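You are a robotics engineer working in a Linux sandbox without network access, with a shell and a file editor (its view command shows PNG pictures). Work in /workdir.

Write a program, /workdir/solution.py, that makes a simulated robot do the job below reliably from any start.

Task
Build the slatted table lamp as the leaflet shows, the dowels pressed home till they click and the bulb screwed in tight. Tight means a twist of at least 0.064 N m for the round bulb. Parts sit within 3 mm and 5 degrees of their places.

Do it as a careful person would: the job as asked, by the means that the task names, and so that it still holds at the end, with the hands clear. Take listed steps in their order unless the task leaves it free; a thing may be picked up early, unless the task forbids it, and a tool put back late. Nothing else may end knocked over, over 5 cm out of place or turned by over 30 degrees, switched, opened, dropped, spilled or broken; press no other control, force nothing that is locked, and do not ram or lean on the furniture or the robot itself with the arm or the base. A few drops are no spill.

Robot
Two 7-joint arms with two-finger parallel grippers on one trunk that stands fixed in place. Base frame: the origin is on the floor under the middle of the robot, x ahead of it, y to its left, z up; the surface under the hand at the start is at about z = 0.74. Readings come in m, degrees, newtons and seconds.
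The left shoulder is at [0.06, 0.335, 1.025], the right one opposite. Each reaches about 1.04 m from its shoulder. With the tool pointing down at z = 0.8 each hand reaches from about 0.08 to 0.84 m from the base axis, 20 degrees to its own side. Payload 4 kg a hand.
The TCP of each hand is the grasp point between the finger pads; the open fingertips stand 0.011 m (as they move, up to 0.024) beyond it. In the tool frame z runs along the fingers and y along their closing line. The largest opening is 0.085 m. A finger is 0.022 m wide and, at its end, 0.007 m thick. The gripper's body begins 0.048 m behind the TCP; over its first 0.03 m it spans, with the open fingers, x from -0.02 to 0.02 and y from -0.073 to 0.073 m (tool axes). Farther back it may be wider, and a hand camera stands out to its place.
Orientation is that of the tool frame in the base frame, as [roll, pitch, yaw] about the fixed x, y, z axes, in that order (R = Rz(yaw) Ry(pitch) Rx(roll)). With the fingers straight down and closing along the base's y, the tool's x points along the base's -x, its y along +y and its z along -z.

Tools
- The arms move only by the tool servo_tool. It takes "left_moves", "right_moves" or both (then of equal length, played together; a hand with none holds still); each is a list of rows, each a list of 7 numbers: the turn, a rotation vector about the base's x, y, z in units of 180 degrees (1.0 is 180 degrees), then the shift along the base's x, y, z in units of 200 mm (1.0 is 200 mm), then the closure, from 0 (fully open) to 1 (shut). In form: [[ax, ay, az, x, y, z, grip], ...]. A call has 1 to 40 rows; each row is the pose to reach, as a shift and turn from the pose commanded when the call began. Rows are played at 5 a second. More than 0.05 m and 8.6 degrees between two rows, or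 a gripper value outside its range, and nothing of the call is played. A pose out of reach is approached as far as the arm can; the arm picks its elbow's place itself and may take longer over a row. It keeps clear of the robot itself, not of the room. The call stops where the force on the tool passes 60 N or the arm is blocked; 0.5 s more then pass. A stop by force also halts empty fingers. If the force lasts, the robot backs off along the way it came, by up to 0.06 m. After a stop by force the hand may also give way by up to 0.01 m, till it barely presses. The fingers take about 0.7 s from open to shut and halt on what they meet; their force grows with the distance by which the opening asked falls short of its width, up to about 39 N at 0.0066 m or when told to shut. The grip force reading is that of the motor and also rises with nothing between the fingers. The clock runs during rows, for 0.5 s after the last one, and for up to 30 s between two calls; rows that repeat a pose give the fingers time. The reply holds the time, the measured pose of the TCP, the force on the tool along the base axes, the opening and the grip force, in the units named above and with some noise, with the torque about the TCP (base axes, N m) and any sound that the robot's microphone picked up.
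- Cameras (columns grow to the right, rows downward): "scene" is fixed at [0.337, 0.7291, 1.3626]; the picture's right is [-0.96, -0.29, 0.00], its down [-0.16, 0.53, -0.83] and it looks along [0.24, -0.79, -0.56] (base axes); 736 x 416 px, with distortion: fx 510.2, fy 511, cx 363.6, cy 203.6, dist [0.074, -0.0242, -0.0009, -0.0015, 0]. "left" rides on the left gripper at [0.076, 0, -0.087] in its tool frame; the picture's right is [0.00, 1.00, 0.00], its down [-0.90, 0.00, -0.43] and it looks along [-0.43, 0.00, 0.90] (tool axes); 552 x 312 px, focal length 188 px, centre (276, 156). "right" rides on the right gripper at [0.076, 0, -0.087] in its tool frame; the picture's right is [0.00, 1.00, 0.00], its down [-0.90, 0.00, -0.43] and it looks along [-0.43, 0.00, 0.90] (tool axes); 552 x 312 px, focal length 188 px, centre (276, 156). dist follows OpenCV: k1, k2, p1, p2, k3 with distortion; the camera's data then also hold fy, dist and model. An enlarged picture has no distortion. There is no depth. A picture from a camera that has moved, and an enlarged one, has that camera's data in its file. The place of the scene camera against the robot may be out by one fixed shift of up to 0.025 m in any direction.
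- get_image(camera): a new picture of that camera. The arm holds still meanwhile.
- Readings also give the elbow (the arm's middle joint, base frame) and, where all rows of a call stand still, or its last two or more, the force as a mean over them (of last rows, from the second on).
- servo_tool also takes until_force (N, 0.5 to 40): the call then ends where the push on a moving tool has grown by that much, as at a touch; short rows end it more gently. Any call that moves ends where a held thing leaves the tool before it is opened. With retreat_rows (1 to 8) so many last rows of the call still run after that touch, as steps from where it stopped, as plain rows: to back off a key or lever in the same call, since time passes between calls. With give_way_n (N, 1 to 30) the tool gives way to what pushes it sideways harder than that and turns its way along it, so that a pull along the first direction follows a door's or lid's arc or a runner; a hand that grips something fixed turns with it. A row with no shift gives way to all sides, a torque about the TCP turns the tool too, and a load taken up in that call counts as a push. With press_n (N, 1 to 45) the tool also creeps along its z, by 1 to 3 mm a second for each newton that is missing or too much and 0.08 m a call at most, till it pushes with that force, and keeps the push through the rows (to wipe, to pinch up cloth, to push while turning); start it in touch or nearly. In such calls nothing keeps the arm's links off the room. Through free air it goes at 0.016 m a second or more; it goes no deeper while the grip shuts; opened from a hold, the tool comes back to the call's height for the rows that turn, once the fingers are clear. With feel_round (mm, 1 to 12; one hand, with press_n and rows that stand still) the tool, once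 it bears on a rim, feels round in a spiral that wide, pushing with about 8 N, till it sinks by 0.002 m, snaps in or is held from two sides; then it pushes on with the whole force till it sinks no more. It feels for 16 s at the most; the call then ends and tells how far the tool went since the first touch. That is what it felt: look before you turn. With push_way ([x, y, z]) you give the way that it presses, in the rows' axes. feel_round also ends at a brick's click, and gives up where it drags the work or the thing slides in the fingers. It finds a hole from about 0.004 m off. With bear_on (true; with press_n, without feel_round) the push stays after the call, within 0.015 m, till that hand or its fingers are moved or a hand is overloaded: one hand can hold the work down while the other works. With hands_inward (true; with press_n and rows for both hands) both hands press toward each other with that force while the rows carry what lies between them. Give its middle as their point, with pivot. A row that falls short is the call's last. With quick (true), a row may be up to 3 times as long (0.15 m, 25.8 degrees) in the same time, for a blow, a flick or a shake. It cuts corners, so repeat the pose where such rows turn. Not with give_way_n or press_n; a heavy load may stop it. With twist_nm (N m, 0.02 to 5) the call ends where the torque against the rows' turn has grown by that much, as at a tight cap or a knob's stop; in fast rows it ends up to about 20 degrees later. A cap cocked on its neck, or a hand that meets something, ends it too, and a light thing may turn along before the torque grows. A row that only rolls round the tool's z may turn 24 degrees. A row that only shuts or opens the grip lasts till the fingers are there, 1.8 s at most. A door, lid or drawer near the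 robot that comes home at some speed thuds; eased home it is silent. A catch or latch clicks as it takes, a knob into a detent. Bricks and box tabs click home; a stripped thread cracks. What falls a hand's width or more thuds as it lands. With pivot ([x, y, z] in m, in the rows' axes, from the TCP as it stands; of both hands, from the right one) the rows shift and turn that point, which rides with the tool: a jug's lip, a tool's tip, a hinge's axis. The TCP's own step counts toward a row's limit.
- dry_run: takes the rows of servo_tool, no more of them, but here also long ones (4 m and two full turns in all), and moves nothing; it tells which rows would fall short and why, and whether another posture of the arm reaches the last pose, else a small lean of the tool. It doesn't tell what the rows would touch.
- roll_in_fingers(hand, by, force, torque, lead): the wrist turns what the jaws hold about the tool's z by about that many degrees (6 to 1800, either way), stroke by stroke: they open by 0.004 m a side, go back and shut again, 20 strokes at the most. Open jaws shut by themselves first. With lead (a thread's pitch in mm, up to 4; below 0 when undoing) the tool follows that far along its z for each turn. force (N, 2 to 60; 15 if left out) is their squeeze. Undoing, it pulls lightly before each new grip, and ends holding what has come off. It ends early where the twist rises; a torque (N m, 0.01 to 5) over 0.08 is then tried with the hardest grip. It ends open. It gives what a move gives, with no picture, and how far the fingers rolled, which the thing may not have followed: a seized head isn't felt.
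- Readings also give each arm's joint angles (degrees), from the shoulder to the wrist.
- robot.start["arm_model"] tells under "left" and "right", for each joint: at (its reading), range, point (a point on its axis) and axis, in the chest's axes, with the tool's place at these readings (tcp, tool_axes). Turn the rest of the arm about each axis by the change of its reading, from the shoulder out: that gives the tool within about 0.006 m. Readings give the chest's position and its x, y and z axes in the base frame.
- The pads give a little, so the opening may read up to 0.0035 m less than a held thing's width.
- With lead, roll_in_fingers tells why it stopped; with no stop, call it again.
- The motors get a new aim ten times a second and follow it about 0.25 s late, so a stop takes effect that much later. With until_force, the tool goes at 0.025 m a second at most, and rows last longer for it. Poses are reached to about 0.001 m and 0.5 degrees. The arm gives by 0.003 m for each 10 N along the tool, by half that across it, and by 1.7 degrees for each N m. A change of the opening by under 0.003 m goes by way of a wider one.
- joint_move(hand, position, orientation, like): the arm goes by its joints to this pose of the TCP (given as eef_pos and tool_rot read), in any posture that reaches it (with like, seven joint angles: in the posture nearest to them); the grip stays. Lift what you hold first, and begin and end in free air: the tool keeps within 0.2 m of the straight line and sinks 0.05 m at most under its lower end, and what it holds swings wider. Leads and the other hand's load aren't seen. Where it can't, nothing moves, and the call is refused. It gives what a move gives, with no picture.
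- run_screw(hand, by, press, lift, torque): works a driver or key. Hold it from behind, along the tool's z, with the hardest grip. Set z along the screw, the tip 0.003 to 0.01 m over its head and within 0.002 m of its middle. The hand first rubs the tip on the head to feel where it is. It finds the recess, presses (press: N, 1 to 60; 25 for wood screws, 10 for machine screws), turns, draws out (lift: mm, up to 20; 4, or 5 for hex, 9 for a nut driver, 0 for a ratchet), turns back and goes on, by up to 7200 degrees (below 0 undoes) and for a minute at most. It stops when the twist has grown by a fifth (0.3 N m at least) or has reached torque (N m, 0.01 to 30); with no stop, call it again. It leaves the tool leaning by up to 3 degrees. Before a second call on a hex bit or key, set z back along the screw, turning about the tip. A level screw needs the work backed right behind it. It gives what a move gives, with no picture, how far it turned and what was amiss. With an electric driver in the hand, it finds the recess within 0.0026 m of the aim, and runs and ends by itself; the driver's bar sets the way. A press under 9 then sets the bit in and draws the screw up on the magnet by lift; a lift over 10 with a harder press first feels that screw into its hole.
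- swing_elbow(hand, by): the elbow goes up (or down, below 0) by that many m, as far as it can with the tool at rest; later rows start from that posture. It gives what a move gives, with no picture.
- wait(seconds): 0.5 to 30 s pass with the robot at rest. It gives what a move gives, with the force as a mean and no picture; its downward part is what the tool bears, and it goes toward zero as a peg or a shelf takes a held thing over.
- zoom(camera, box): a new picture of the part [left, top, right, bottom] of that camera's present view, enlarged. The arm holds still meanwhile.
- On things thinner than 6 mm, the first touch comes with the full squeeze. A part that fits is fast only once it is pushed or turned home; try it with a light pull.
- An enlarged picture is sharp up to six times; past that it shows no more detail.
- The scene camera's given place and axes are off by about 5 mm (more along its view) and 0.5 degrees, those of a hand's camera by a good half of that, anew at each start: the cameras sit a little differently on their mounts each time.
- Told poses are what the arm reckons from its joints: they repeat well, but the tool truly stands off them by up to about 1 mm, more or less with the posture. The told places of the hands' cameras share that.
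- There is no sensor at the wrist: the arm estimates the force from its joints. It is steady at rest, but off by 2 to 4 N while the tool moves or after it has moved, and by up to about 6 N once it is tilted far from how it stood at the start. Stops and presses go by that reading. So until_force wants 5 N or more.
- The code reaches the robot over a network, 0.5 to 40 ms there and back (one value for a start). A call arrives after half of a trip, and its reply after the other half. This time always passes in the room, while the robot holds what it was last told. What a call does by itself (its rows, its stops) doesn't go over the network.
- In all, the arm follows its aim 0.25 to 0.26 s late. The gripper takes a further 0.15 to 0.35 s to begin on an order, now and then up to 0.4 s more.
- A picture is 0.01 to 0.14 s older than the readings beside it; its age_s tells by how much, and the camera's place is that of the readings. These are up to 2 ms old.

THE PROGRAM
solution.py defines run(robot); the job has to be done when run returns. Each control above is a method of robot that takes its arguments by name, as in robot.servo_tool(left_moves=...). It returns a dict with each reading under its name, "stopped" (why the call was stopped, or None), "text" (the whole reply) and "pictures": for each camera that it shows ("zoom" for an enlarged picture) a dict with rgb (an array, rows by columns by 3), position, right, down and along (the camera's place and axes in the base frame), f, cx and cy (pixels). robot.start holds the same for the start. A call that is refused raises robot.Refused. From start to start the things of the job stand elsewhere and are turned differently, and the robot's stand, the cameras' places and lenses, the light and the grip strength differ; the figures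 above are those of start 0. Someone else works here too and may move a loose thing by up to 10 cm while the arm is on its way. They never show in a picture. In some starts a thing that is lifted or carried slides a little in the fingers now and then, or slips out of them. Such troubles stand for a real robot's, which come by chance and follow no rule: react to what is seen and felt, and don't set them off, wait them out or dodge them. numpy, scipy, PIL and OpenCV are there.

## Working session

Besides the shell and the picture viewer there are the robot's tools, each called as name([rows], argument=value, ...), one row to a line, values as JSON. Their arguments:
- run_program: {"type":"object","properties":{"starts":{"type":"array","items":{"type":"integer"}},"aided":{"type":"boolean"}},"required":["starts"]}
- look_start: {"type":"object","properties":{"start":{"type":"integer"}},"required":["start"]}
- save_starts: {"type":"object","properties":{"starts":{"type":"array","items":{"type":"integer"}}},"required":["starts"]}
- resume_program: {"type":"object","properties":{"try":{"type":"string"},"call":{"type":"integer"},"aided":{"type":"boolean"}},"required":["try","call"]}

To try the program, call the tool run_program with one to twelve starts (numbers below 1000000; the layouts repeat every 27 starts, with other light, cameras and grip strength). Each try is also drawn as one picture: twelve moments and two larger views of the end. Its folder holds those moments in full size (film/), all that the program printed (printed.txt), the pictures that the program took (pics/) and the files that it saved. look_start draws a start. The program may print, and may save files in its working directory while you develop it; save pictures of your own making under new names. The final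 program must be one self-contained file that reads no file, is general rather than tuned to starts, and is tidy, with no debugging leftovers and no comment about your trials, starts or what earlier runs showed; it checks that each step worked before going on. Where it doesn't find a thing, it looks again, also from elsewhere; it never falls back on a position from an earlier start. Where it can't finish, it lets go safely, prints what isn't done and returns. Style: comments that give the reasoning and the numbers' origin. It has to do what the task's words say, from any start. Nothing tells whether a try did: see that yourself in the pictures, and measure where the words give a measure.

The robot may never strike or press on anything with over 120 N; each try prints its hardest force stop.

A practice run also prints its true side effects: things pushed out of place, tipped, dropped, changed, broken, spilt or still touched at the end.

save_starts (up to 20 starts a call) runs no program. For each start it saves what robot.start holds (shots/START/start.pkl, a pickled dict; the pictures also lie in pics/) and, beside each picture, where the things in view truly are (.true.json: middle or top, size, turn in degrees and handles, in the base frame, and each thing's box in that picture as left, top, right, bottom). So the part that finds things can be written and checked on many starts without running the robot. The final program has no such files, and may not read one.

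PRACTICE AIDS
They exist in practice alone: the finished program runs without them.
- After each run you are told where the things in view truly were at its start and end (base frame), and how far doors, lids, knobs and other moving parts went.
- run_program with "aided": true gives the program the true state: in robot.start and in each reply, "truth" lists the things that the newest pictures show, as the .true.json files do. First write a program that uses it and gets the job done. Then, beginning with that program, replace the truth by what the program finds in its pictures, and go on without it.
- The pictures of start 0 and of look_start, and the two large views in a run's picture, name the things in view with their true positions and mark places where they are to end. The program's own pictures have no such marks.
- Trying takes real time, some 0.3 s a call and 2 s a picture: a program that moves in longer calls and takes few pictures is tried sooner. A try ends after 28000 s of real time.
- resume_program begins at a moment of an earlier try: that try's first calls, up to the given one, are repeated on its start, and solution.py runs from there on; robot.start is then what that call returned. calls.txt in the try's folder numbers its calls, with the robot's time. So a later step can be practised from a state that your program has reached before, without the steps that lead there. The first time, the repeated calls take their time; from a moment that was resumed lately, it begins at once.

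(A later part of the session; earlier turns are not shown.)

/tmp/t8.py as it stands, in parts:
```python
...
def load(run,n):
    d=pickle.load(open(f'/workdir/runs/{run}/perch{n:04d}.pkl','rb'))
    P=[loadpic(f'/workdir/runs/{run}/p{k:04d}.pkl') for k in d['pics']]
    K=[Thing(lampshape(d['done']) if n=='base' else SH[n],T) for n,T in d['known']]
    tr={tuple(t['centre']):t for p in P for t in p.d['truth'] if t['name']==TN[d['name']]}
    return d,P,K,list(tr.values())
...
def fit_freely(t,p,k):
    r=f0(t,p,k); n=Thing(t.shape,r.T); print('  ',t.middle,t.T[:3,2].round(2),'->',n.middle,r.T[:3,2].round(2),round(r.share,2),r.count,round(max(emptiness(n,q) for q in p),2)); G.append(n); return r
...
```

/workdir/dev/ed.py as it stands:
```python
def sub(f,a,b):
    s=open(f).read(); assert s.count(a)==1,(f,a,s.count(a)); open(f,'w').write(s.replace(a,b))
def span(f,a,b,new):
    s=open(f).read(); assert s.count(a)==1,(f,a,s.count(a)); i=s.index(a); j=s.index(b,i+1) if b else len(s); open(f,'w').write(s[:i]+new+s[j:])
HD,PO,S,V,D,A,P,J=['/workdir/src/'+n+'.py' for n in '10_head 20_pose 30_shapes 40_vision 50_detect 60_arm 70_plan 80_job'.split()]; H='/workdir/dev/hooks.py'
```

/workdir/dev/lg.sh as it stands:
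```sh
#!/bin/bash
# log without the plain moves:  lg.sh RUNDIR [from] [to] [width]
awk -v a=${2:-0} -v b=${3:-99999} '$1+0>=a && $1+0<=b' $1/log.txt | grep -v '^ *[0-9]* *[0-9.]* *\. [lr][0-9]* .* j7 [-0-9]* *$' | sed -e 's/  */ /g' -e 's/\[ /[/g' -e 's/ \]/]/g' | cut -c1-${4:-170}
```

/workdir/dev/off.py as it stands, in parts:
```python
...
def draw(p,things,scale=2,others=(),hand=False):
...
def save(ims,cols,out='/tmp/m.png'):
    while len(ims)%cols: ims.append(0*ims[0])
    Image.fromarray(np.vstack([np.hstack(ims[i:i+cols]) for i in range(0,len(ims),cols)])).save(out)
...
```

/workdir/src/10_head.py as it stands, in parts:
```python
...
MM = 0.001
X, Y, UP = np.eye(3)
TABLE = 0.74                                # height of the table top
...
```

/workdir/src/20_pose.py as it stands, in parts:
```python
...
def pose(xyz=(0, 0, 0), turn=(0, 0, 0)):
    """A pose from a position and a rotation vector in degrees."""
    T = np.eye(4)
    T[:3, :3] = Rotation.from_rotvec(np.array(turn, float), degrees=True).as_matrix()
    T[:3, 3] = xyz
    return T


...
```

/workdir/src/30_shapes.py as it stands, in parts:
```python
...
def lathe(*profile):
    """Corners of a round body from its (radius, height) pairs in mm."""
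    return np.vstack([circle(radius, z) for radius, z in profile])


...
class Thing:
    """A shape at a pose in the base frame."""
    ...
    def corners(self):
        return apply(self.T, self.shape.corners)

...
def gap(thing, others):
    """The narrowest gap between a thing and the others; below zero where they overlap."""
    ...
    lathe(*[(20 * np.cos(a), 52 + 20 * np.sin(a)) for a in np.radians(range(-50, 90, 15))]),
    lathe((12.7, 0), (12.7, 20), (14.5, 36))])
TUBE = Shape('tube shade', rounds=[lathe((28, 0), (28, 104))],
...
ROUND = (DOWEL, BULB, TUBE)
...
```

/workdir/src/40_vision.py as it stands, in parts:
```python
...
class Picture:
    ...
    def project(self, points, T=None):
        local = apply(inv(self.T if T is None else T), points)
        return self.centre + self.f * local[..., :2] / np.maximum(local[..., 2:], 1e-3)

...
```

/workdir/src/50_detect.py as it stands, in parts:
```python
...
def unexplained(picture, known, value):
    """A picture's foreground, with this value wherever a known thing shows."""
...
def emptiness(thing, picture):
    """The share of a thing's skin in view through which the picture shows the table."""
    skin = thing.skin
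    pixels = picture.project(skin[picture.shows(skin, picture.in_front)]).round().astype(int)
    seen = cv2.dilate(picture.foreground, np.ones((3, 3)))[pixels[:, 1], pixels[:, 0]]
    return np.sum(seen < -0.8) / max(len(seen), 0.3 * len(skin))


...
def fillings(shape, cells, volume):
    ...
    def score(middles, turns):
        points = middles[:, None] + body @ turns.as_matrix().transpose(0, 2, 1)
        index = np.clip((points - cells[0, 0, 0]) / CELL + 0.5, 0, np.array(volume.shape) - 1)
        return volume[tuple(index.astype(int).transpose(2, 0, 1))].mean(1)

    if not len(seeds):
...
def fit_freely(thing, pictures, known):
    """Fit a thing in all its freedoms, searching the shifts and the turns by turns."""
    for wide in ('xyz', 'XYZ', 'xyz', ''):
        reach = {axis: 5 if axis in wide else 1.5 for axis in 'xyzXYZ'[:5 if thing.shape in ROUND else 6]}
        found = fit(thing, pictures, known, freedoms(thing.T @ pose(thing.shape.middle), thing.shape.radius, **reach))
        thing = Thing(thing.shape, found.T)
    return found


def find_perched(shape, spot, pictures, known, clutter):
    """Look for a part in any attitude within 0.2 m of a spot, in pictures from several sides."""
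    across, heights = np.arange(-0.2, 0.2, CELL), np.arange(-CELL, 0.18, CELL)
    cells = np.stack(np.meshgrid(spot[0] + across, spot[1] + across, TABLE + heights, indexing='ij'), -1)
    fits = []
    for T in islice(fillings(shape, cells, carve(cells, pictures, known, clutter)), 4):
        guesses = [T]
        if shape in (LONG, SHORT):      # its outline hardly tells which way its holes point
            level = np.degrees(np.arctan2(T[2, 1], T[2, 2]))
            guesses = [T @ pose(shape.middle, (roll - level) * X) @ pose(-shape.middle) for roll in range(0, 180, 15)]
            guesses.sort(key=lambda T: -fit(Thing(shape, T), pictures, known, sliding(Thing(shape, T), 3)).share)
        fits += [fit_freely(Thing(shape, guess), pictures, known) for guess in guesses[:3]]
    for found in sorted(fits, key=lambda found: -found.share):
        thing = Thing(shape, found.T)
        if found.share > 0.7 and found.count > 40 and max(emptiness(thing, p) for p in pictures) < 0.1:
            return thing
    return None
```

View /tmp/m.png

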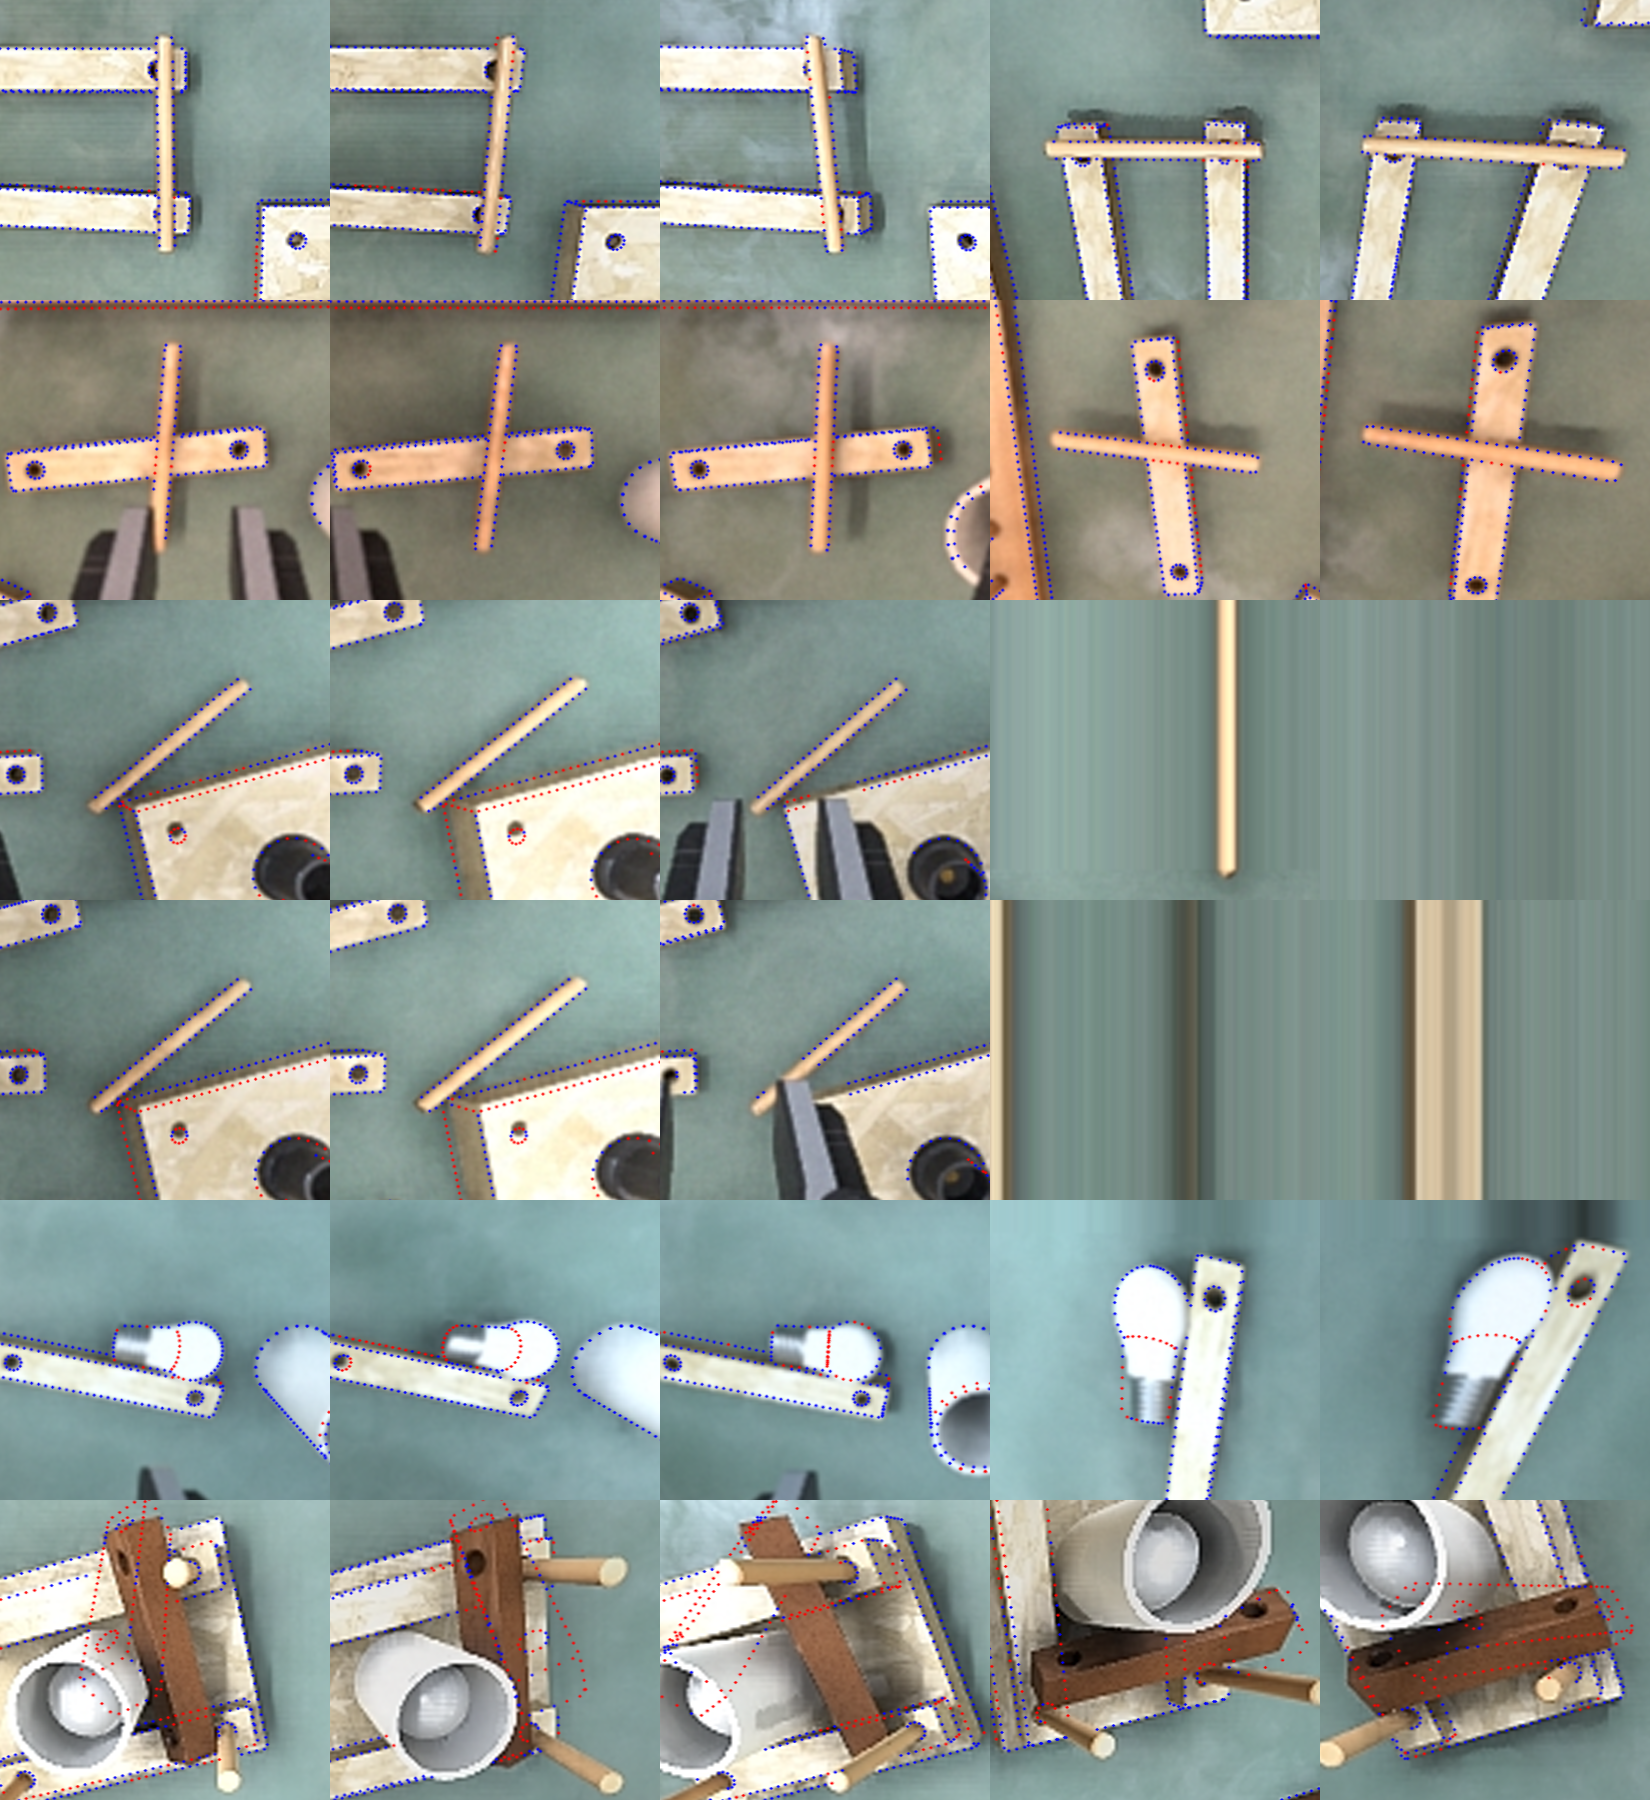

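```bash
cd /workdir && cat > /tmp/e.py <<'E'
exec(open('/workdir/dev/ed.py').read())
sub(S,"lathe((12.7, 0), (12.7, 20), (14.5, 36))])","lathe((12.7, 0), (14.8, 42))])")
sub(D,'''        return volume[tuple(index.astype(int).transpose(2, 0, 1))].mean(1)
''','''        # Seen from above, the space over a thing is hard to tell from it; but parts lie low.
        return volume[tuple(index.astype(int).transpose(2, 0, 1))].mean(1) - 3 * np.maximum(middles[:, 2] - TABLE - 0.03, 0)
''')
E
python3 /tmp/e.py; python3 /tmp/t8.py 62:190 62:225 3:80 56:80 54:174 63:155 | cut -c1-200
```

```text
62:190 dowel [0.7705 0.239  0.965 ] [([0.77, 0.283, 0.811], 4), ([0.736, 0.308, 0.769], 91), ([0.622, -0.072, 0.815], 0), ([0.638, 0.054, 0.745], 90)] known [[0.771, 0.287, 0.811], [0.643, 0.05, 0.745
   [0.7301 0.3015 0.792 ] [ 0.04 -0.5   0.86] -> [0.7346 0.299  0.7909] [ 0.09 -0.53  0.85] 0.44 158 0.03
   [0.7333 0.2961 0.7864] [ 0.12 -0.63  0.77] -> [0.7388 0.2902 0.7866] [ 0.16 -0.71  0.68] 0.48 242 0.01
   [0.7385 0.2933 0.7789] [ 0.31 -0.71  0.63] -> [0.7433 0.2932 0.7763] [ 0.36 -0.72  0.59] 0.57 254 0.0
   [0.7428 0.2883 0.7703] [ 0.39 -0.8   0.46] -> [0.7439 0.2911 0.776 ] [ 0.42 -0.82  0.38] 0.6 253 0.0
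 => None
62:225 dowel [0.7846 0.2765 0.811 ] [([0.77, 0.283, 0.811], 4), ([0.736, 0.308, 0.769], 91), ([0.622, -0.072, 0.815], 0), ([0.638, 0.054, 0.745], 90)] known [[0.643, 0.05, 0.745], [0.771, 0.287, 0.811
   [0.7288 0.3104 0.7993] [-0.08  0.36 -0.93] -> [0.7308 0.3079 0.7949] [-0.07  0.37 -0.93] 0.32 136 0.06
   [0.7313 0.3045 0.7927] [ 0.14 -0.49  0.86] -> [0.7349 0.3001 0.7913] [ 0.17 -0.53  0.83] 0.5 206 0.02
   [0.7316 0.3035 0.8033] [-0.04  0.29 -0.96] -> [0.7305 0.3022 0.8001] [-0.04  0.24 -0.97] 0.33 130 0.23
   [0.7343 0.2982 0.7857] [ 0.24 -0.61  0.75] -> [0.7403 0.2961 0.7819] [ 0.29 -0.63  0.72] 0.48 252 0.0
 => None
3:80 bulb [0.4995 0.2122 0.9357] [([0.417, 0.125, 0.758], 82)] known []
   [0.4211 0.1162 0.7609] [-0.15 -0.88 -0.44] -> [0.4195 0.1224 0.7643] [-0.14 -0.93 -0.35] 0.7 241 0.08
   [0.4199 0.1222 0.7543] [-0.08 -0.98  0.16] -> [0.4188 0.1233 0.7565] [-0.1  -0.98  0.15] 0.79 205 0.07
   [0.4211 0.1131 0.7705] [-0.09 -0.49 -0.87] -> [0.418  0.1156 0.7727] [-0.07 -0.51 -0.86] 0.42 223 0.04
 => [0.4188 0.1233 0.7565]
56:80 dowel [0.6629 0.3098 0.9652] [([0.77, 0.43, 0.811], 0), ([0.77, 0.39, 0.811], 0), ([0.77, 0.35, 0.811], 0), ([0.654, 0.311, 0.805], 0)] known [[0.771, 0.389, 0.811], [0.771, 0.429, 0.811], [0.77
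   [0.6545 0.3103 0.8012] [0.02 0.03 1.  ] -> [0.654  0.3101 0.8051] [-0.    0.01  1.  ] 1.0 204 0.0
 => [0.654  0.3101 0.8051]
54:174 dowel [0.6631 0.2915 0.9652] [([0.77, 0.33, 0.811], 0), ([0.77, 0.29, 0.811], 0), ([0.77, 0.25, 0.811], 0), ([0.77, 0.21, 0.811], 0)] known [[0.77, 0.331, 0.811], [0.485, 0.169, 0.745]]
   [0.6644 0.2928 0.8013] [-0.01 -0.01  1.  ] -> [0.6646 0.2922 0.8059] [0.   0.01 1.  ] 0.95 197 0.0
 => [0.6646 0.2922 0.8059]
63:155 dowel [0.6632 0.3289 0.9647] [([0.665, 0.33, 0.805], 0), ([0.631, 0.034, 0.815], 1), ([0.487, -0.036, 0.815], 1), ([0.567, -0.081, 0.815], 0)] known []
   [0.6646 0.3316 0.8013] [0.01 0.03 1.  ] -> [0.6653 0.3278 0.8053] [0.   0.01 1.  ] 0.98 205 0.0
 => [0.6653 0.3278 0.8053]
```

```bash
cd /workdir && cat > /tmp/t9.py <<'E'
__name__='x'
exec(open('/tmp/t8.py').read())
d,P,K,tr=load('013_start62',190); G=[]
ims=[]
for p in P:
    im=draw(p,K,3); q=p.project(np.array([.736,.308,.769]))*3
    ims.append(cv2.getRectSubPix(im,(330,300),tuple(map(float,q))))
for p in P:
    im=cv2.resize(np.uint8(np.dstack([unexplained(p,K,0)]*3)*127+128),None,fx=3,fy=3); q=p.project(np.array([.736,.308,.769]))*3
    ims.append(cv2.getRectSubPix(im,(330,300),tuple(map(float,q))))
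save(ims,5)
E
python3 /tmp/t9.py
```

```text
(no output)
```

View /tmp/m.png

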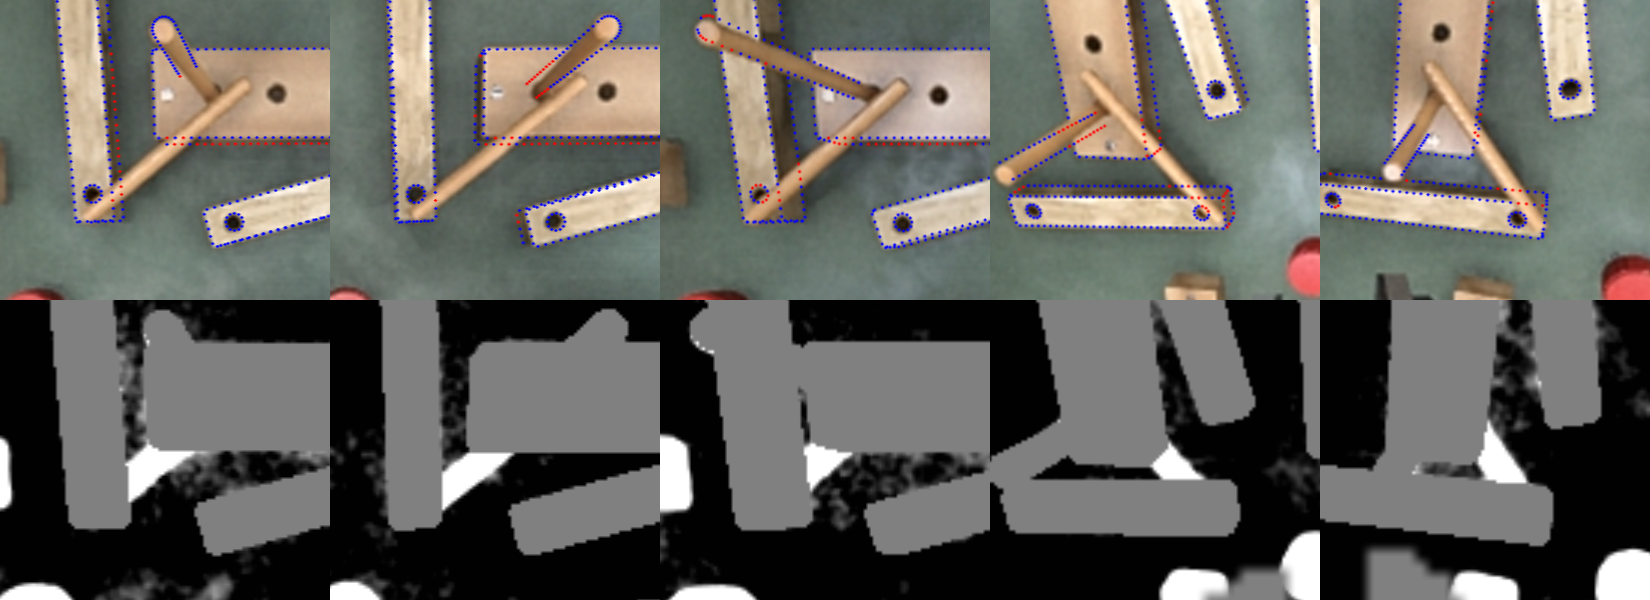

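```bash
cd /workdir && cat > /tmp/e.py <<'E'
exec(open('/workdir/dev/ed.py').read())
sub(D,'''    for wide in ('xyz', 'XYZ', 'xyz', ''):
        reach = {axis: 5 if axis in wide else 1.5 for axis in 'xyzXYZ'[:5 if thing.shape in ROUND else 6]}
''','''    length = 'z' if thing.shape in ROUND else 'x'
    for wide, far in (('xyz', 5), ('XYZ', 15), (length, 25), ('xyz', 5), ('XYZ', 5), (length, 10)):
        reach = {axis: far if axis in wide else 1.5 for axis in 'xyzXYZ'[:5 if thing.shape in ROUND else 6]}
''')
sub(D,"known, clutter)), 4):","known, clutter)), 6):")
E
python3 /tmp/e.py; time python3 /tmp/t8.py 62:190 62:225 62:244 3:80 55:104 55:193 3:130 56:176 | cut -c1-200
```

```text
62:190 dowel [0.7705 0.239  0.965 ] [([0.77, 0.283, 0.811], 4), ([0.736, 0.308, 0.769], 91), ([0.622, -0.072, 0.815], 0), ([0.638, 0.054, 0.745], 90)] known [[0.771, 0.287, 0.811], [0.643, 0.05, 0.745
   [0.7301 0.3015 0.792 ] [ 0.04 -0.5   0.86] -> [0.7338 0.3007 0.7872] [ 0.27 -0.66  0.7 ] 0.54 247 0.03
   [0.7333 0.2961 0.7864] [ 0.12 -0.63  0.77] -> [0.7377 0.2954 0.7817] [ 0.32 -0.79  0.52] 0.56 248 0.0
   [0.7385 0.2933 0.7789] [ 0.31 -0.71  0.63] -> [0.7505 0.282  0.7817] [ 0.5  -0.8   0.34] 0.61 261 0.05
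   [0.7428 0.2883 0.7703] [ 0.39 -0.8   0.46] -> [0.7519 0.2824 0.775 ] [ 0.55 -0.82  0.17] 0.61 262 0.01
 => None
62:225 dowel [0.7846 0.2765 0.811 ] [([0.77, 0.283, 0.811], 4), ([0.736, 0.308, 0.769], 91), ([0.622, -0.072, 0.815], 0), ([0.638, 0.054, 0.745], 90)] known [[0.643, 0.05, 0.745], [0.771, 0.287, 0.811
   [0.7288 0.3104 0.7993] [-0.08  0.36 -0.93] -> [0.7314 0.3079 0.7943] [-0.14  0.34 -0.93] 0.41 155 0.03
   [0.7313 0.3045 0.7927] [ 0.14 -0.49  0.86] -> [0.7336 0.3051 0.7858] [ 0.33 -0.63  0.7 ] 0.52 242 0.0
   [0.7316 0.3035 0.8033] [-0.04  0.29 -0.96] -> [0.7263 0.3095 0.7802] [-0.1   0.28 -0.96] 0.37 117 0.24
   [0.7343 0.2982 0.7857] [ 0.24 -0.61  0.75] -> [0.7508 0.2802 0.7914] [ 0.41 -0.72  0.57] 0.52 258 0.11
   [0.7419 0.2902 0.7779] [ 0.39 -0.72  0.57] -> [0.7516 0.2821 0.779 ] [ 0.52 -0.8   0.29] 0.63 262 0.03
   [0.7397 0.2843 0.7719] [ 0.31 -0.84  0.46] -> [0.7562 0.2638 0.7865] [ 0.41 -0.85  0.33] 0.39 262 0.08
 => None
62:244 dowel [0.7782 0.2792 0.811 ] [([0.77, 0.283, 0.811], 4), ([0.736, 0.308, 0.769], 91), ([0.622, -0.072, 0.815], 0), ([0.638, 0.054, 0.745], 90)] known [[0.643, 0.05, 0.745], [0.772, 0.287, 0.811
   [0.729  0.3099 0.7989] [-0.04  0.37 -0.93] -> [0.7302 0.3084 0.8006] [-0.14  0.38 -0.92] 0.39 173 0.08
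   [0.732  0.3017 0.7919] [ 0.12 -0.5   0.86] -> [0.7317 0.3057 0.7878] [ 0.35 -0.67  0.66] 0.57 237 0.04
   [0.7339 0.2971 0.7833] [ 0.24 -0.66  0.71] -> [0.739  0.2947 0.7832] [ 0.38 -0.78  0.49] 0.57 251 0.01
   [0.7423 0.2903 0.7727] [ 0.39 -0.78  0.5 ] -> [0.7503 0.2838 0.7792] [ 0.53 -0.8   0.26] 0.65 262 0.03
   [0.7405 0.3133 0.7702] [-0.75  0.48 -0.45] -> [0.7306 0.3156 0.768 ] [-0.51  0.62 -0.6 ] 0.51 213 0.0
   [0.737  0.2963 0.7701] [-0.54  0.83 -0.12] -> [0.7498 0.2886 0.7699] [-0.6   0.8  -0.06] 0.72 260 0.0
 => [0.7498 0.2886 0.7699]
3:80 bulb [0.4995 0.2122 0.9357] [([0.417, 0.125, 0.758], 82)] known []
   [0.4211 0.1162 0.7609] [-0.15 -0.88 -0.44] -> [0.4194 0.1227 0.7636] [-0.14 -0.95 -0.3 ] 0.74 242 0.08
   [0.4199 0.1222 0.7543] [-0.08 -0.98  0.16] -> [0.4188 0.1233 0.7565] [-0.1  -0.98  0.14] 0.8 205 0.07
   [0.4211 0.1131 0.7705] [-0.09 -0.49 -0.87] -> [0.4179 0.1159 0.7729] [-0.06 -0.53 -0.84] 0.43 227 0.03
 => [0.4188 0.1233 0.7565]
55:104 dowel [0.6683 0.1064 0.9651] [([0.77, 0.23, 0.811], 0), ([0.77, 0.19, 0.811], 0), ([0.77, 0.15, 0.811], 0), ([0.623, 0.11, 0.767], 90)] known [[0.771, 0.189, 0.811], [0.771, 0.229, 0.811], [0.7
   [0.625  0.1091 0.7692] [ 1.    0.02 -0.06] -> [0.6237 0.1098 0.7678] [ 1.   -0.01 -0.01] 0.94 263 0.0
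   [0.6166 0.1096 0.7647] [ 1.   -0.02  0.01] -> [0.6236 0.1098 0.7676] [ 1.   -0.01 -0.01] 0.94 265 0.0
   [0.5929 0.1108 0.7652] [-1.    0.01 -0.  ] -> [0.59   0.1101 0.7678] [-1.    0.    0.01] 0.74 263 0.2
 => [0.6236 0.1098 0.7676]
55:193 dowel [0.665  0.2292 0.9647] [([0.66, 0.232, 0.767], 90), ([0.434, 0.024, 0.815], 1), ([0.435, -0.068, 0.815], 1), ([0.623, 0.11, 0.767], 90)] known []
   [0.6643 0.2292 0.7667] [ 0.99 -0.05 -0.1 ] -> [0.6598 0.2317 0.7669] [ 1.   -0.07 -0.  ] 0.96 267 0.0
   [0.672  0.2302 0.7639] [-0.99  0.06  0.15] -> [0.6861 0.2298 0.7668] [-1.    0.07  0.01] 0.86 249 0.0
 => [0.6598 0.2317 0.7669]
3:130 dowel [0.5359 0.1072 0.9659] [([0.77, 0.43, 0.811], 0), ([0.77, 0.39, 0.811], 0), ([0.77, 0.35, 0.811], 0), ([0.563, 0.142, 0.763], 74)] known [[0.769, 0.389, 0.811], [0.772, 0.35, 0.811], [0.76
   [0.5675 0.1486 0.7679] [-0.4  -0.8   0.45] -> [0.5644 0.1426 0.7663] [-0.44 -0.83  0.34] 0.83 258 0.0
   [0.5686 0.1482 0.7582] [-0.4  -0.87  0.28] -> [0.5648 0.1435 0.7656] [-0.44 -0.84  0.32] 0.81 258 0.0
   [0.5765 0.1641 0.7562] [ 0.42  0.87 -0.25] -> [0.5852 0.1821 0.7509] [ 0.44  0.84 -0.3 ] 0.91 188 0.02
   [0.584  0.1763 0.7596] [0.51 0.85 0.12] -> [0.5822 0.1764 0.7563] [ 0.45  0.87 -0.19] 0.88 201 0.01
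 => [0.5852 0.1821 0.7509]
56:176 dowel [0.6633 0.3896 0.9647] [([0.77, 0.43, 0.811], 0), ([0.577, 0.391, 0.761], 76), ([0.483, -0.064, 0.815], 0), ([0.693, 0.266, 0.758], 78)] known [[0.771, 0.429, 0.811], [0.689, 0.266, 0.745
   [0.5816 0.3921 0.7607] [-0.97  0.1   0.24] -> [0.5783 0.3906 0.7614] [-0.96  0.11  0.25] 0.97 239 0.0
   [0.572  0.3935 0.7599] [ 0.98 -0.08 -0.19] -> [0.5783 0.3907 0.7614] [ 0.96 -0.11 -0.25] 0.97 238 0.0
 => [0.5783 0.3906 0.7614]
real	0m21.223s
user	0m22.379s
sys	0m1.972s
```

```bash
cd /workdir && cat > /tmp/e.py <<'E'
exec(open('/workdir/dev/ed.py').read())
sub(D,'''    length = 'z' if thing.shape in ROUND else 'x'
    for wide, far in (('xyz', 5), ('XYZ', 15), (length, 25), ('xyz', 5), ('XYZ', 5), (length, 10)):
''','''    for wide, far in (('xyz', 5), ('XYZ', 15), ('xyz', 5), ('XYZ', 5)):
''')
span(D,"    for found in sorted(fits, key=lambda found: -found.share):",None,'''
    def merit(found):
        thing = Thing(shape, found.T)
        real = thing.corners[:, 2].min() > TABLE - 4 * MM and gap(thing, known) > -4 * MM
        return real * found.share ** 2 * found.count * (max(emptiness(thing, p) for p in pictures) < 0.12)

    best = max(fits, key=merit, default=None)
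    for _ in range(3 * bool(fits)):     # long edges don't tell how far along them a part lies
        length = 0.012 * (UP if shape in ROUND else X)
        best = max([best] + [fit_freely(Thing(shape, best.T @ pose(side * length)), pictures, known)
                             for side in (-1, 1)], key=merit)
    return Thing(shape, best.T) if best and best.share > 0.7 and merit(best) > 25 else None
''')
E
python3 /tmp/e.py; time python3 /tmp/t8.py 62:190 62:225 62:244 3:80 55:104 55:193 3:130 56:176 56:80 67:188 67:204 | grep -v '^  ' | cut -c1-200
```

```text
62:190 dowel [0.7705 0.239  0.965 ] [([0.77, 0.283, 0.811], 4), ([0.736, 0.308, 0.769], 91), ([0.622, -0.072, 0.815], 0), ([0.638, 0.054, 0.745], 90)] known [[0.771, 0.287, 0.811], [0.643, 0.05, 0.745
 => [0.7347 0.3086 0.7678]
62:225 dowel [0.7846 0.2765 0.811 ] [([0.77, 0.283, 0.811], 4), ([0.736, 0.308, 0.769], 91), ([0.622, -0.072, 0.815], 0), ([0.638, 0.054, 0.745], 90)] known [[0.643, 0.05, 0.745], [0.771, 0.287, 0.811
 => [0.7359 0.3071 0.768 ]
62:244 dowel [0.7782 0.2792 0.811 ] [([0.77, 0.283, 0.811], 4), ([0.736, 0.308, 0.769], 91), ([0.622, -0.072, 0.815], 0), ([0.638, 0.054, 0.745], 90)] known [[0.643, 0.05, 0.745], [0.772, 0.287, 0.811
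 => [0.7411 0.3001 0.7688]
3:80 bulb [0.4995 0.2122 0.9357] [([0.417, 0.125, 0.758], 82)] known []
 => [0.4194 0.1227 0.7636]
55:104 dowel [0.6683 0.1064 0.9651] [([0.77, 0.23, 0.811], 0), ([0.77, 0.19, 0.811], 0), ([0.77, 0.15, 0.811], 0), ([0.623, 0.11, 0.767], 90)] known [[0.771, 0.189, 0.811], [0.771, 0.229, 0.811], [0.7
 => [0.6239 0.1098 0.7679]
55:193 dowel [0.665  0.2292 0.9647] [([0.66, 0.232, 0.767], 90), ([0.434, 0.024, 0.815], 1), ([0.435, -0.068, 0.815], 1), ([0.623, 0.11, 0.767], 90)] known []
 => [0.6603 0.2317 0.767 ]
3:130 dowel [0.5359 0.1072 0.9659] [([0.77, 0.43, 0.811], 0), ([0.77, 0.39, 0.811], 0), ([0.77, 0.35, 0.811], 0), ([0.563, 0.142, 0.763], 74)] known [[0.769, 0.389, 0.811], [0.772, 0.35, 0.811], [0.76
 => [0.5654 0.1445 0.7655]
56:176 dowel [0.6633 0.3896 0.9647] [([0.77, 0.43, 0.811], 0), ([0.577, 0.391, 0.761], 76), ([0.483, -0.064, 0.815], 0), ([0.693, 0.266, 0.758], 78)] known [[0.771, 0.429, 0.811], [0.689, 0.266, 0.745
 => [0.5774 0.3908 0.7615]
56:80 dowel [0.6629 0.3098 0.9652] [([0.77, 0.43, 0.811], 0), ([0.77, 0.39, 0.811], 0), ([0.77, 0.35, 0.811], 0), ([0.654, 0.311, 0.805], 0)] known [[0.771, 0.389, 0.811], [0.771, 0.429, 0.811], [0.77
 => [0.654  0.3101 0.8051]
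67:188 bulb [0.6174 0.3907 0.776 ] [([0.616, 0.39, 0.776], 0)] known []
 => None
67:204 long slat [ 0.7099 -0.011   0.751 ] [([0.646, 0.251, 0.751], 0), ([0.482, 0.376, 0.751], 0), ([0.463, 0.201, 0.751], 0), ([0.708, -0.012, 0.751], 0)] known [[0.646, 0.253, 0.751], [0.483, 0.376
 => [ 0.711  -0.013   0.7544]
real	0m40.125s
user	0m47.591s
sys	0m2.450s
```

```bash
cd /workdir && sed -i 's/return real \* found.share \*\* 2 \* found.count/return real * found.share ** 4 * found.count/; s/merit(best) > 25/merit(best) > 12/' src/50_detect.py; bash dev/lg.sh runs/013_start67 75 215 150 | grep -v 'FIT fit_freely\|FIT seek_perched\|TEXT\|FIT <lambda>' | head -90
```

```text
 75 192.3 DISC 1 wanted 2 pics 0.7s:
 77 196.4 DISC 1 wanted 3 pics 0.8s:
 79 202.7 DISC 1 wanted 4 pics 0.8s:
 81 205.9 DISC 1 wanted 5 pics 0.9s:
 81 205.9 PERCH dowel 2.7s none
 81 205.9 > inspect dowel
 83 214.9 FIT inspect base share 0.99 n 237 moved [-0.7 -0.2 0.] [0. 0. 0.2] err [0.3 0.6 0.] yaw 0.5 tilt 0.0/0
 83 214.9 FIT inspect dowel share 0.14 n 57 moved [-0.8 0.5 -0.] [-0.1 -0.1 -0.] err [-279.2 -311.5 48.] tilt 0.1/90
 85 222.4 FIT inspect base share 0.96 n 208 moved [0. -0.2 0.] [0. 0. -0.] err [0.3 0.4 0.] yaw 0.5 tilt 0.0/0
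 85 222.4 FIT inspect dowel share 0.12 n 56 moved [-0.4 -0.4 -0.] [0.4 0.3 0.] err [-278.8 -312.6 48.] tilt 0.5/90
 85 222.4 FIT measure_lamp base share 0.96 n 216 moved [-0. -0. 0.] [0. 0. 0.] err [0.3 0.4 0.] yaw 0.5 tilt 0.0/0
 85 222.4 > bring dowel
 85 222.4 > seek_strays
 85 222.4 > pick left dowel at [771.5 250. 811.] grip [0.6 2.2 123.9] lean 10/10 yaw -15/-74 spare 14
 87 227.6 DISC 1 wanted 1 pics 0.5s:
 89 229.8 FIT measure dowel share 0.75 n 55 moved [-1.2 -0.1 0.] [0. 0. 0.] err [0.3 -0.1 -0.] tilt 0.0/0
 90 232.8 . l12u6 [759.5 253.4 919.1] [-180. -10. -15.] F [2.5 -0.9 -0.3] w24.1 j1 -4 j2 57 j7 -2 
 91 232.8 FIT measure dowel share 0.89 n 55 moved [-0.1 0.1 0.] [0. 0. 0.] err [0.2 -0. -0.] tilt 0.0/0
 92 236.1 . l13u6 [767.8 250.1 869.6] [180. -10. -15.] F [1.1 0.3 2.2] w24.1 j1 -4 j2 60 j7 -2 
 94 239.4 > insert dowel [-65. -45. 10.]y45 0.0000
 98 247.8 FIT measure_load dowel share 1.00 n 42 moved [0.6 -0.3 -0.] [0. -0.1 0.] err [0. 0.2 -0.7] tilt 0.1/0
 98 247.8 FIT measure_load dowel share 1.00 n 42 moved [0.5 0.1 -1.] [-0.2 -0.2 0.] err [-0.1 0.6 -1.7] tilt 0.3/0
 98 247.8 FIT measure_load dowel share 1.00 n 42 moved [0.5 0.1 -1.] [-0.2 -0.2 0.] err [-0.1 0.6 -1.7] tilt 0.3/0
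 98 247.8 FIT measure_load dowel share 1.00 n 42 moved [0.5 0. -0.8] [-0.2 -0.2 0.] err [-0. 0.5 -1.5] tilt 0.3/0
 98 247.8 FIT measure_lamp base share 0.98 n 227 moved [0.5 -0.1 0.] [0. 0. 0.] err [0.8 0.3 0.] yaw 0.5 tilt 0.0/0
 99 254.2 . l28u6 [388.6 -72.9 898.2] [180. -10. -74.] F [2.5 0.5 1.1] w10.1 j1 19 j2 40 j7 -3 
 100 254.2 FIT measure_load dowel share 1.00 n 40 moved [-0.1 0.2 0.] [-0. 0.1 -0.] err [0.6 -0.3 -0.7] tilt 0.2/0
 100 254.2 FIT measure_load dowel share 1.00 n 40 moved [-0.1 0.2 0.1] [-0. 0.1 -0.] err [0.6 -0.3 -0.6] tilt 0.1/0
 100 254.2 FIT measure_load dowel share 1.00 n 40 moved [-0.1 0.2 0.1] [-0. 0.1 -0.] err [0.6 -0.3 -0.6] tilt 0.1/0
 100 254.2 FIT measure_load dowel share 1.00 n 40 moved [-0.1 0.2 0.1] [-0. 0.1 -0.] err [0.6 -0.3 -0.6] tilt 0.1/0
 100 254.2 FIT measure_lamp base share 0.87 n 219 moved [-0.4 -0.2 0.] [0. 0. -0.] err [0.4 0.1 0.] yaw 0.5 tilt 0.0/0
 102 258.1 . l9u12 [373. -77.6 881.6] [180. -10. -74.] F [2.8 -0.2 3.3] w10.1 j1 22 j2 40 j7 -6 
 102 258.1 > press [373. -77.6 873.9]y-74
 103 260.6 . l10u20 [373.9 -78.8 873.4] [180. -10. -74.] F [0.6 0.3 14.5] w10.1 j1 22 j2 41 j7 -6 heard: snap
 103 260.6 off [0.9 -1.2 7.5] [-0.3 -0.1 -0.]
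 104 261.8 off [-0.5 1. -7.7] [0.2 0.4 0.]
 104 261.8 < press True cpu 0.0
 104 261.8 > release
 106 264.9 > lose dowel[375. -81. 814.]
 106 264.9 > inspect dowel
 109 267.7 FIT inspect base share 0.98 n 226 moved [0. 0.4 0.] [0. 0. 0.] err [0.4 0.4 0.] yaw 0.5 tilt 0.0/0
 109 267.7 FIT inspect dowel share 0.80 n 56 moved [-0.8 0.6 -0.] [-0.5 0.4 0.] err [-0.1 2.5 -0.] tilt 0.7/1
 109 267.7 < inspect 0.0000 cpu 0.1
 109 267.7 ===== STEP 1 dowel
 109 267.7 > inspect dowel
 111 269.8 FIT inspect base share 0.97 n 174 moved [0.1 -0.1 -0.] [0. 0. 0.] err [0.5 0.3 -0.] yaw 0.5 tilt 0.0/0
 111 269.8 FIT inspect dowel share 0.12 n 56 moved [-0.3 0.6 -0.] [-0.2 0. 0.] err [21.4 89.8 -0.] tilt 0.2/1
 113 276.9 FIT inspect base share 0.97 n 237 moved [-0.3 0.1 0.] [0. 0. -0.] err [0.2 0.4 -0.] yaw 0.5 tilt 0.0/0
 113 276.9 FIT inspect dowel share 0.07 n 57 moved [-0.6 -0.1 -0.] [0.1 0. 0.] err [20.9 89.2 -0.] tilt 0.1/1
 113 276.9 FIT measure_lamp base share 0.97 n 242 moved [-0. 0. 0.] [0. 0. -0.] err [0.2 0.4 -0.] yaw 0.5 tilt 0.0/0
 113 276.9 > bring dowel
 113 276.9 > seek_strays
 113 276.9 > pick left dowel at [771.5 290.2 811.] grip [0.6 2.2 123.9] lean 10/10 yaw -15/-59 spare 14
 115 282.3 DISC 1 wanted 1 pics 0.5s:
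 117 284.4 FIT measure dowel share 0.93 n 55 moved [-1.3 -0.3 0.] [0. 0. 0.] err [0.2 -0.1 -0.] tilt 0.0/0
 118 287.6 . l13u6 [759.4 292.8 918.7] [180. -10. -15.] F [0.9 0.8 1.7] w23.5 j1 -7 j2 56 j7 4 
 119 287.6 FIT measure dowel share 0.96 n 55 moved [0.2 -0. 0.] [0. 0. 0.] err [0.5 -0.2 -0.] tilt 0.0/0
 120 290.7 . l12u6 [768.6 291. 870.1] [-180. -10. -15.] F [0.6 -1. 0.7] w23.5 j1 -7 j2 60 j7 2 
 122 294.0 > insert dowel [-65. 45. 10.]y60 0.0000
 126 302.0 FIT measure_load dowel share 1.00 n 42 moved [0.5 -0.1 -0.] [0. -0. 0.] err [0.5 -0.5 0.4] tilt 0.3/0
 126 302.0 FIT measure_load dowel share 1.00 n 42 moved [0.5 -0. -0.3] [-0. -0. 0.] err [0.5 -0.4 0.1] tilt 0.3/0
 126 302.0 FIT measure_load dowel share 1.00 n 42 moved [0.5 -0. -0.4] [-0. -0. 0.] err [0.5 -0.4 0.] tilt 0.3/0
 126 302.0 FIT measure_load dowel share 1.00 n 42 moved [0.5 -0. -0.3] [-0. -0. 0.] err [0.5 -0.4 0.1] tilt 0.3/0
 126 302.0 FIT measure_lamp base share 0.94 n 209 moved [0.7 -0. 0.] [0. 0. 0.] err [0.9 0.4 -0.] yaw 0.5 tilt 0.0/0
 127 308.4 . l28u6 [407. 18. 898.1] [180. -10. -58.] F [1.9 -0.4 1.4] w10.1 j1 11 j2 31 j7 -6 
 128 308.4 FIT measure_load dowel share 1.00 n 41 moved [-0.1 0.4 0.] [0. 0.1 0.] err [0.6 0.1 0.2] tilt 0.2/0
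 128 308.4 FIT measure_load dowel share 0.98 n 41 moved [-0. 0.2 0.5] [0.2 0.2 0.] err [0.7 -0.1 0.7] tilt 0.2/0
 128 308.4 FIT measure_load dowel share 0.98 n 41 moved [-0. 0.2 0.5] [0.2 0.2 0.] err [0.7 -0.1 0.7] tilt 0.2/0
 128 308.4 FIT measure_load dowel share 0.98 n 41 moved [-0. 0.3 0.5] [0.2 0.2 0.] err [0.7 -0. 0.7] tilt 0.2/0
 128 308.4 FIT measure_lamp base share 0.96 n 180 moved [-0.3 -0.2 0.] [0. 0. 0.1] err [0.7 0.2 -0.] yaw 0.5 tilt 0.0/0
 131 313.5 . l10u12 [394.5 8.3 887.9] [-180. -10. -58.] F [0.8 0.2 1.8] w10.1 j1 14 j2 31 j7 -10 STOP row 9 
 133 316.6 . l6u6 [406.2 17.5 898.1] [-180. -10. -58.] F [2.1 -0.4 1.8] w10.1 j1 12 j2 31 j7 -6 
 134 316.6 FIT measure_load dowel share 0.72 n 40 moved [0.4 -0.6 -0.1] [0.1 -0. -0.] err [1.4 -1.7 0.1] tilt 0.3/1
 134 316.6 FIT measure_load dowel share 1.00 n 40 moved [-0.6 1. -0.6] [1.3 0.8 0.] err [0.3 -0.1 -0.4] tilt 1.6/1
 134 316.6 FIT measure_load dowel share 1.00 n 40 moved [-0.6 1. -0.6] [1.3 0.8 0.] err [0.3 -0.1 -0.4] tilt 1.6/1
 134 316.6 FIT measure_load dowel share 1.00 n 40 moved [-0.6 1. -0.6] [1.3 0.8 0.] err [0.3 -0.1 -0.4] tilt 1.6/1
 134 316.6 FIT measure_lamp base share 0.97 n 181 moved [0.1 -0. 0.] [0. 0. -0.] err [0.8 0.1 -0.] yaw 0.5 tilt 0.0/0
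 136 320.3 . l9u12 [394.7 9.2 888.2] [-180. -12. -59.] F [1. -0.3 2.2] w10.1 j1 13 j2 31 j7 -9 STOP row 8 
 138 323.1 . l5u6 [406.9 17.9 897.8] [-180. -12. -58.] F [0.8 -0.3 0.2] w10.1 j1 11 j2 30 j7 -6 
 139 323.1 FIT measure_load dowel share 0.80 n 40 moved [0.1 -0.5 -0.1] [0. 0.1 -0.] err [1. -0.6 -0.7] tilt 0.1/1
 139 323.1 FIT measure_load dowel share 0.97 n 40 moved [-0.6 0.6 -0.5] [0.9 0.6 0.] err [0.3 0.5 -1.2] tilt 1.1/1
 139 323.1 FIT measure_load dowel share 0.97 n 40 moved [-0.6 0.6 -0.6] [0.9 0.6 0.] err [0.3 0.5 -1.2] tilt 1.1/1
 139 323.1 FIT measure_load dowel share 0.97 n 40 moved [-0.6 0.6 -0.5] [0.9 0.7 0.] err [0.3 0.5 -1.2] tilt 1.1/1
 139 323.1 FIT measure_lamp base share 0.95 n 183 moved [-0.1 -0.1 0.] [0. 0. -0.] err [0.7 0.1 -0.] yaw 0.5 tilt 0.0/0
 141 327.0 . l10u12 [396.2 8.8 889.6] [-180. -13. -58.] F [1.4 0.1 2.] w10.1 j1 13 j2 30 j7 -9 STOP row 9 
 143 329.9 . l5u6 [407.4 18.5 899.] [-180. -13. -58.] F [1.2 -0.8 0.5] w10.1 j1 10 j2 30 j7 -6 
 144 329.9 FIT measure_load dowel share 0.80 n 41 moved [0.2 -0.1 -0.] [0.2 -0.1 -0.] err [1.6 -1. -1.] tilt 0.2/1
 144 329.9 FIT measure_load dowel share 0.98 n 41 moved [-0.5 1. 0.1] [1.2 0.7 0.] err [1. 0.1 -0.9] tilt 1.3/1
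 144 329.9 FIT measure_load dowel share 0.98 n 41 moved [-0.5 1. 0.1] [1.2 0.7 0.] err [1. 0.1 -0.9] tilt 1.3/1
 144 329.9 FIT measure_load dowel share 0.98 n 41 moved [-0.5 1. 0.] [1.2 0.7 0.] err [1. 0.1 -1.] tilt 1.3/1
```

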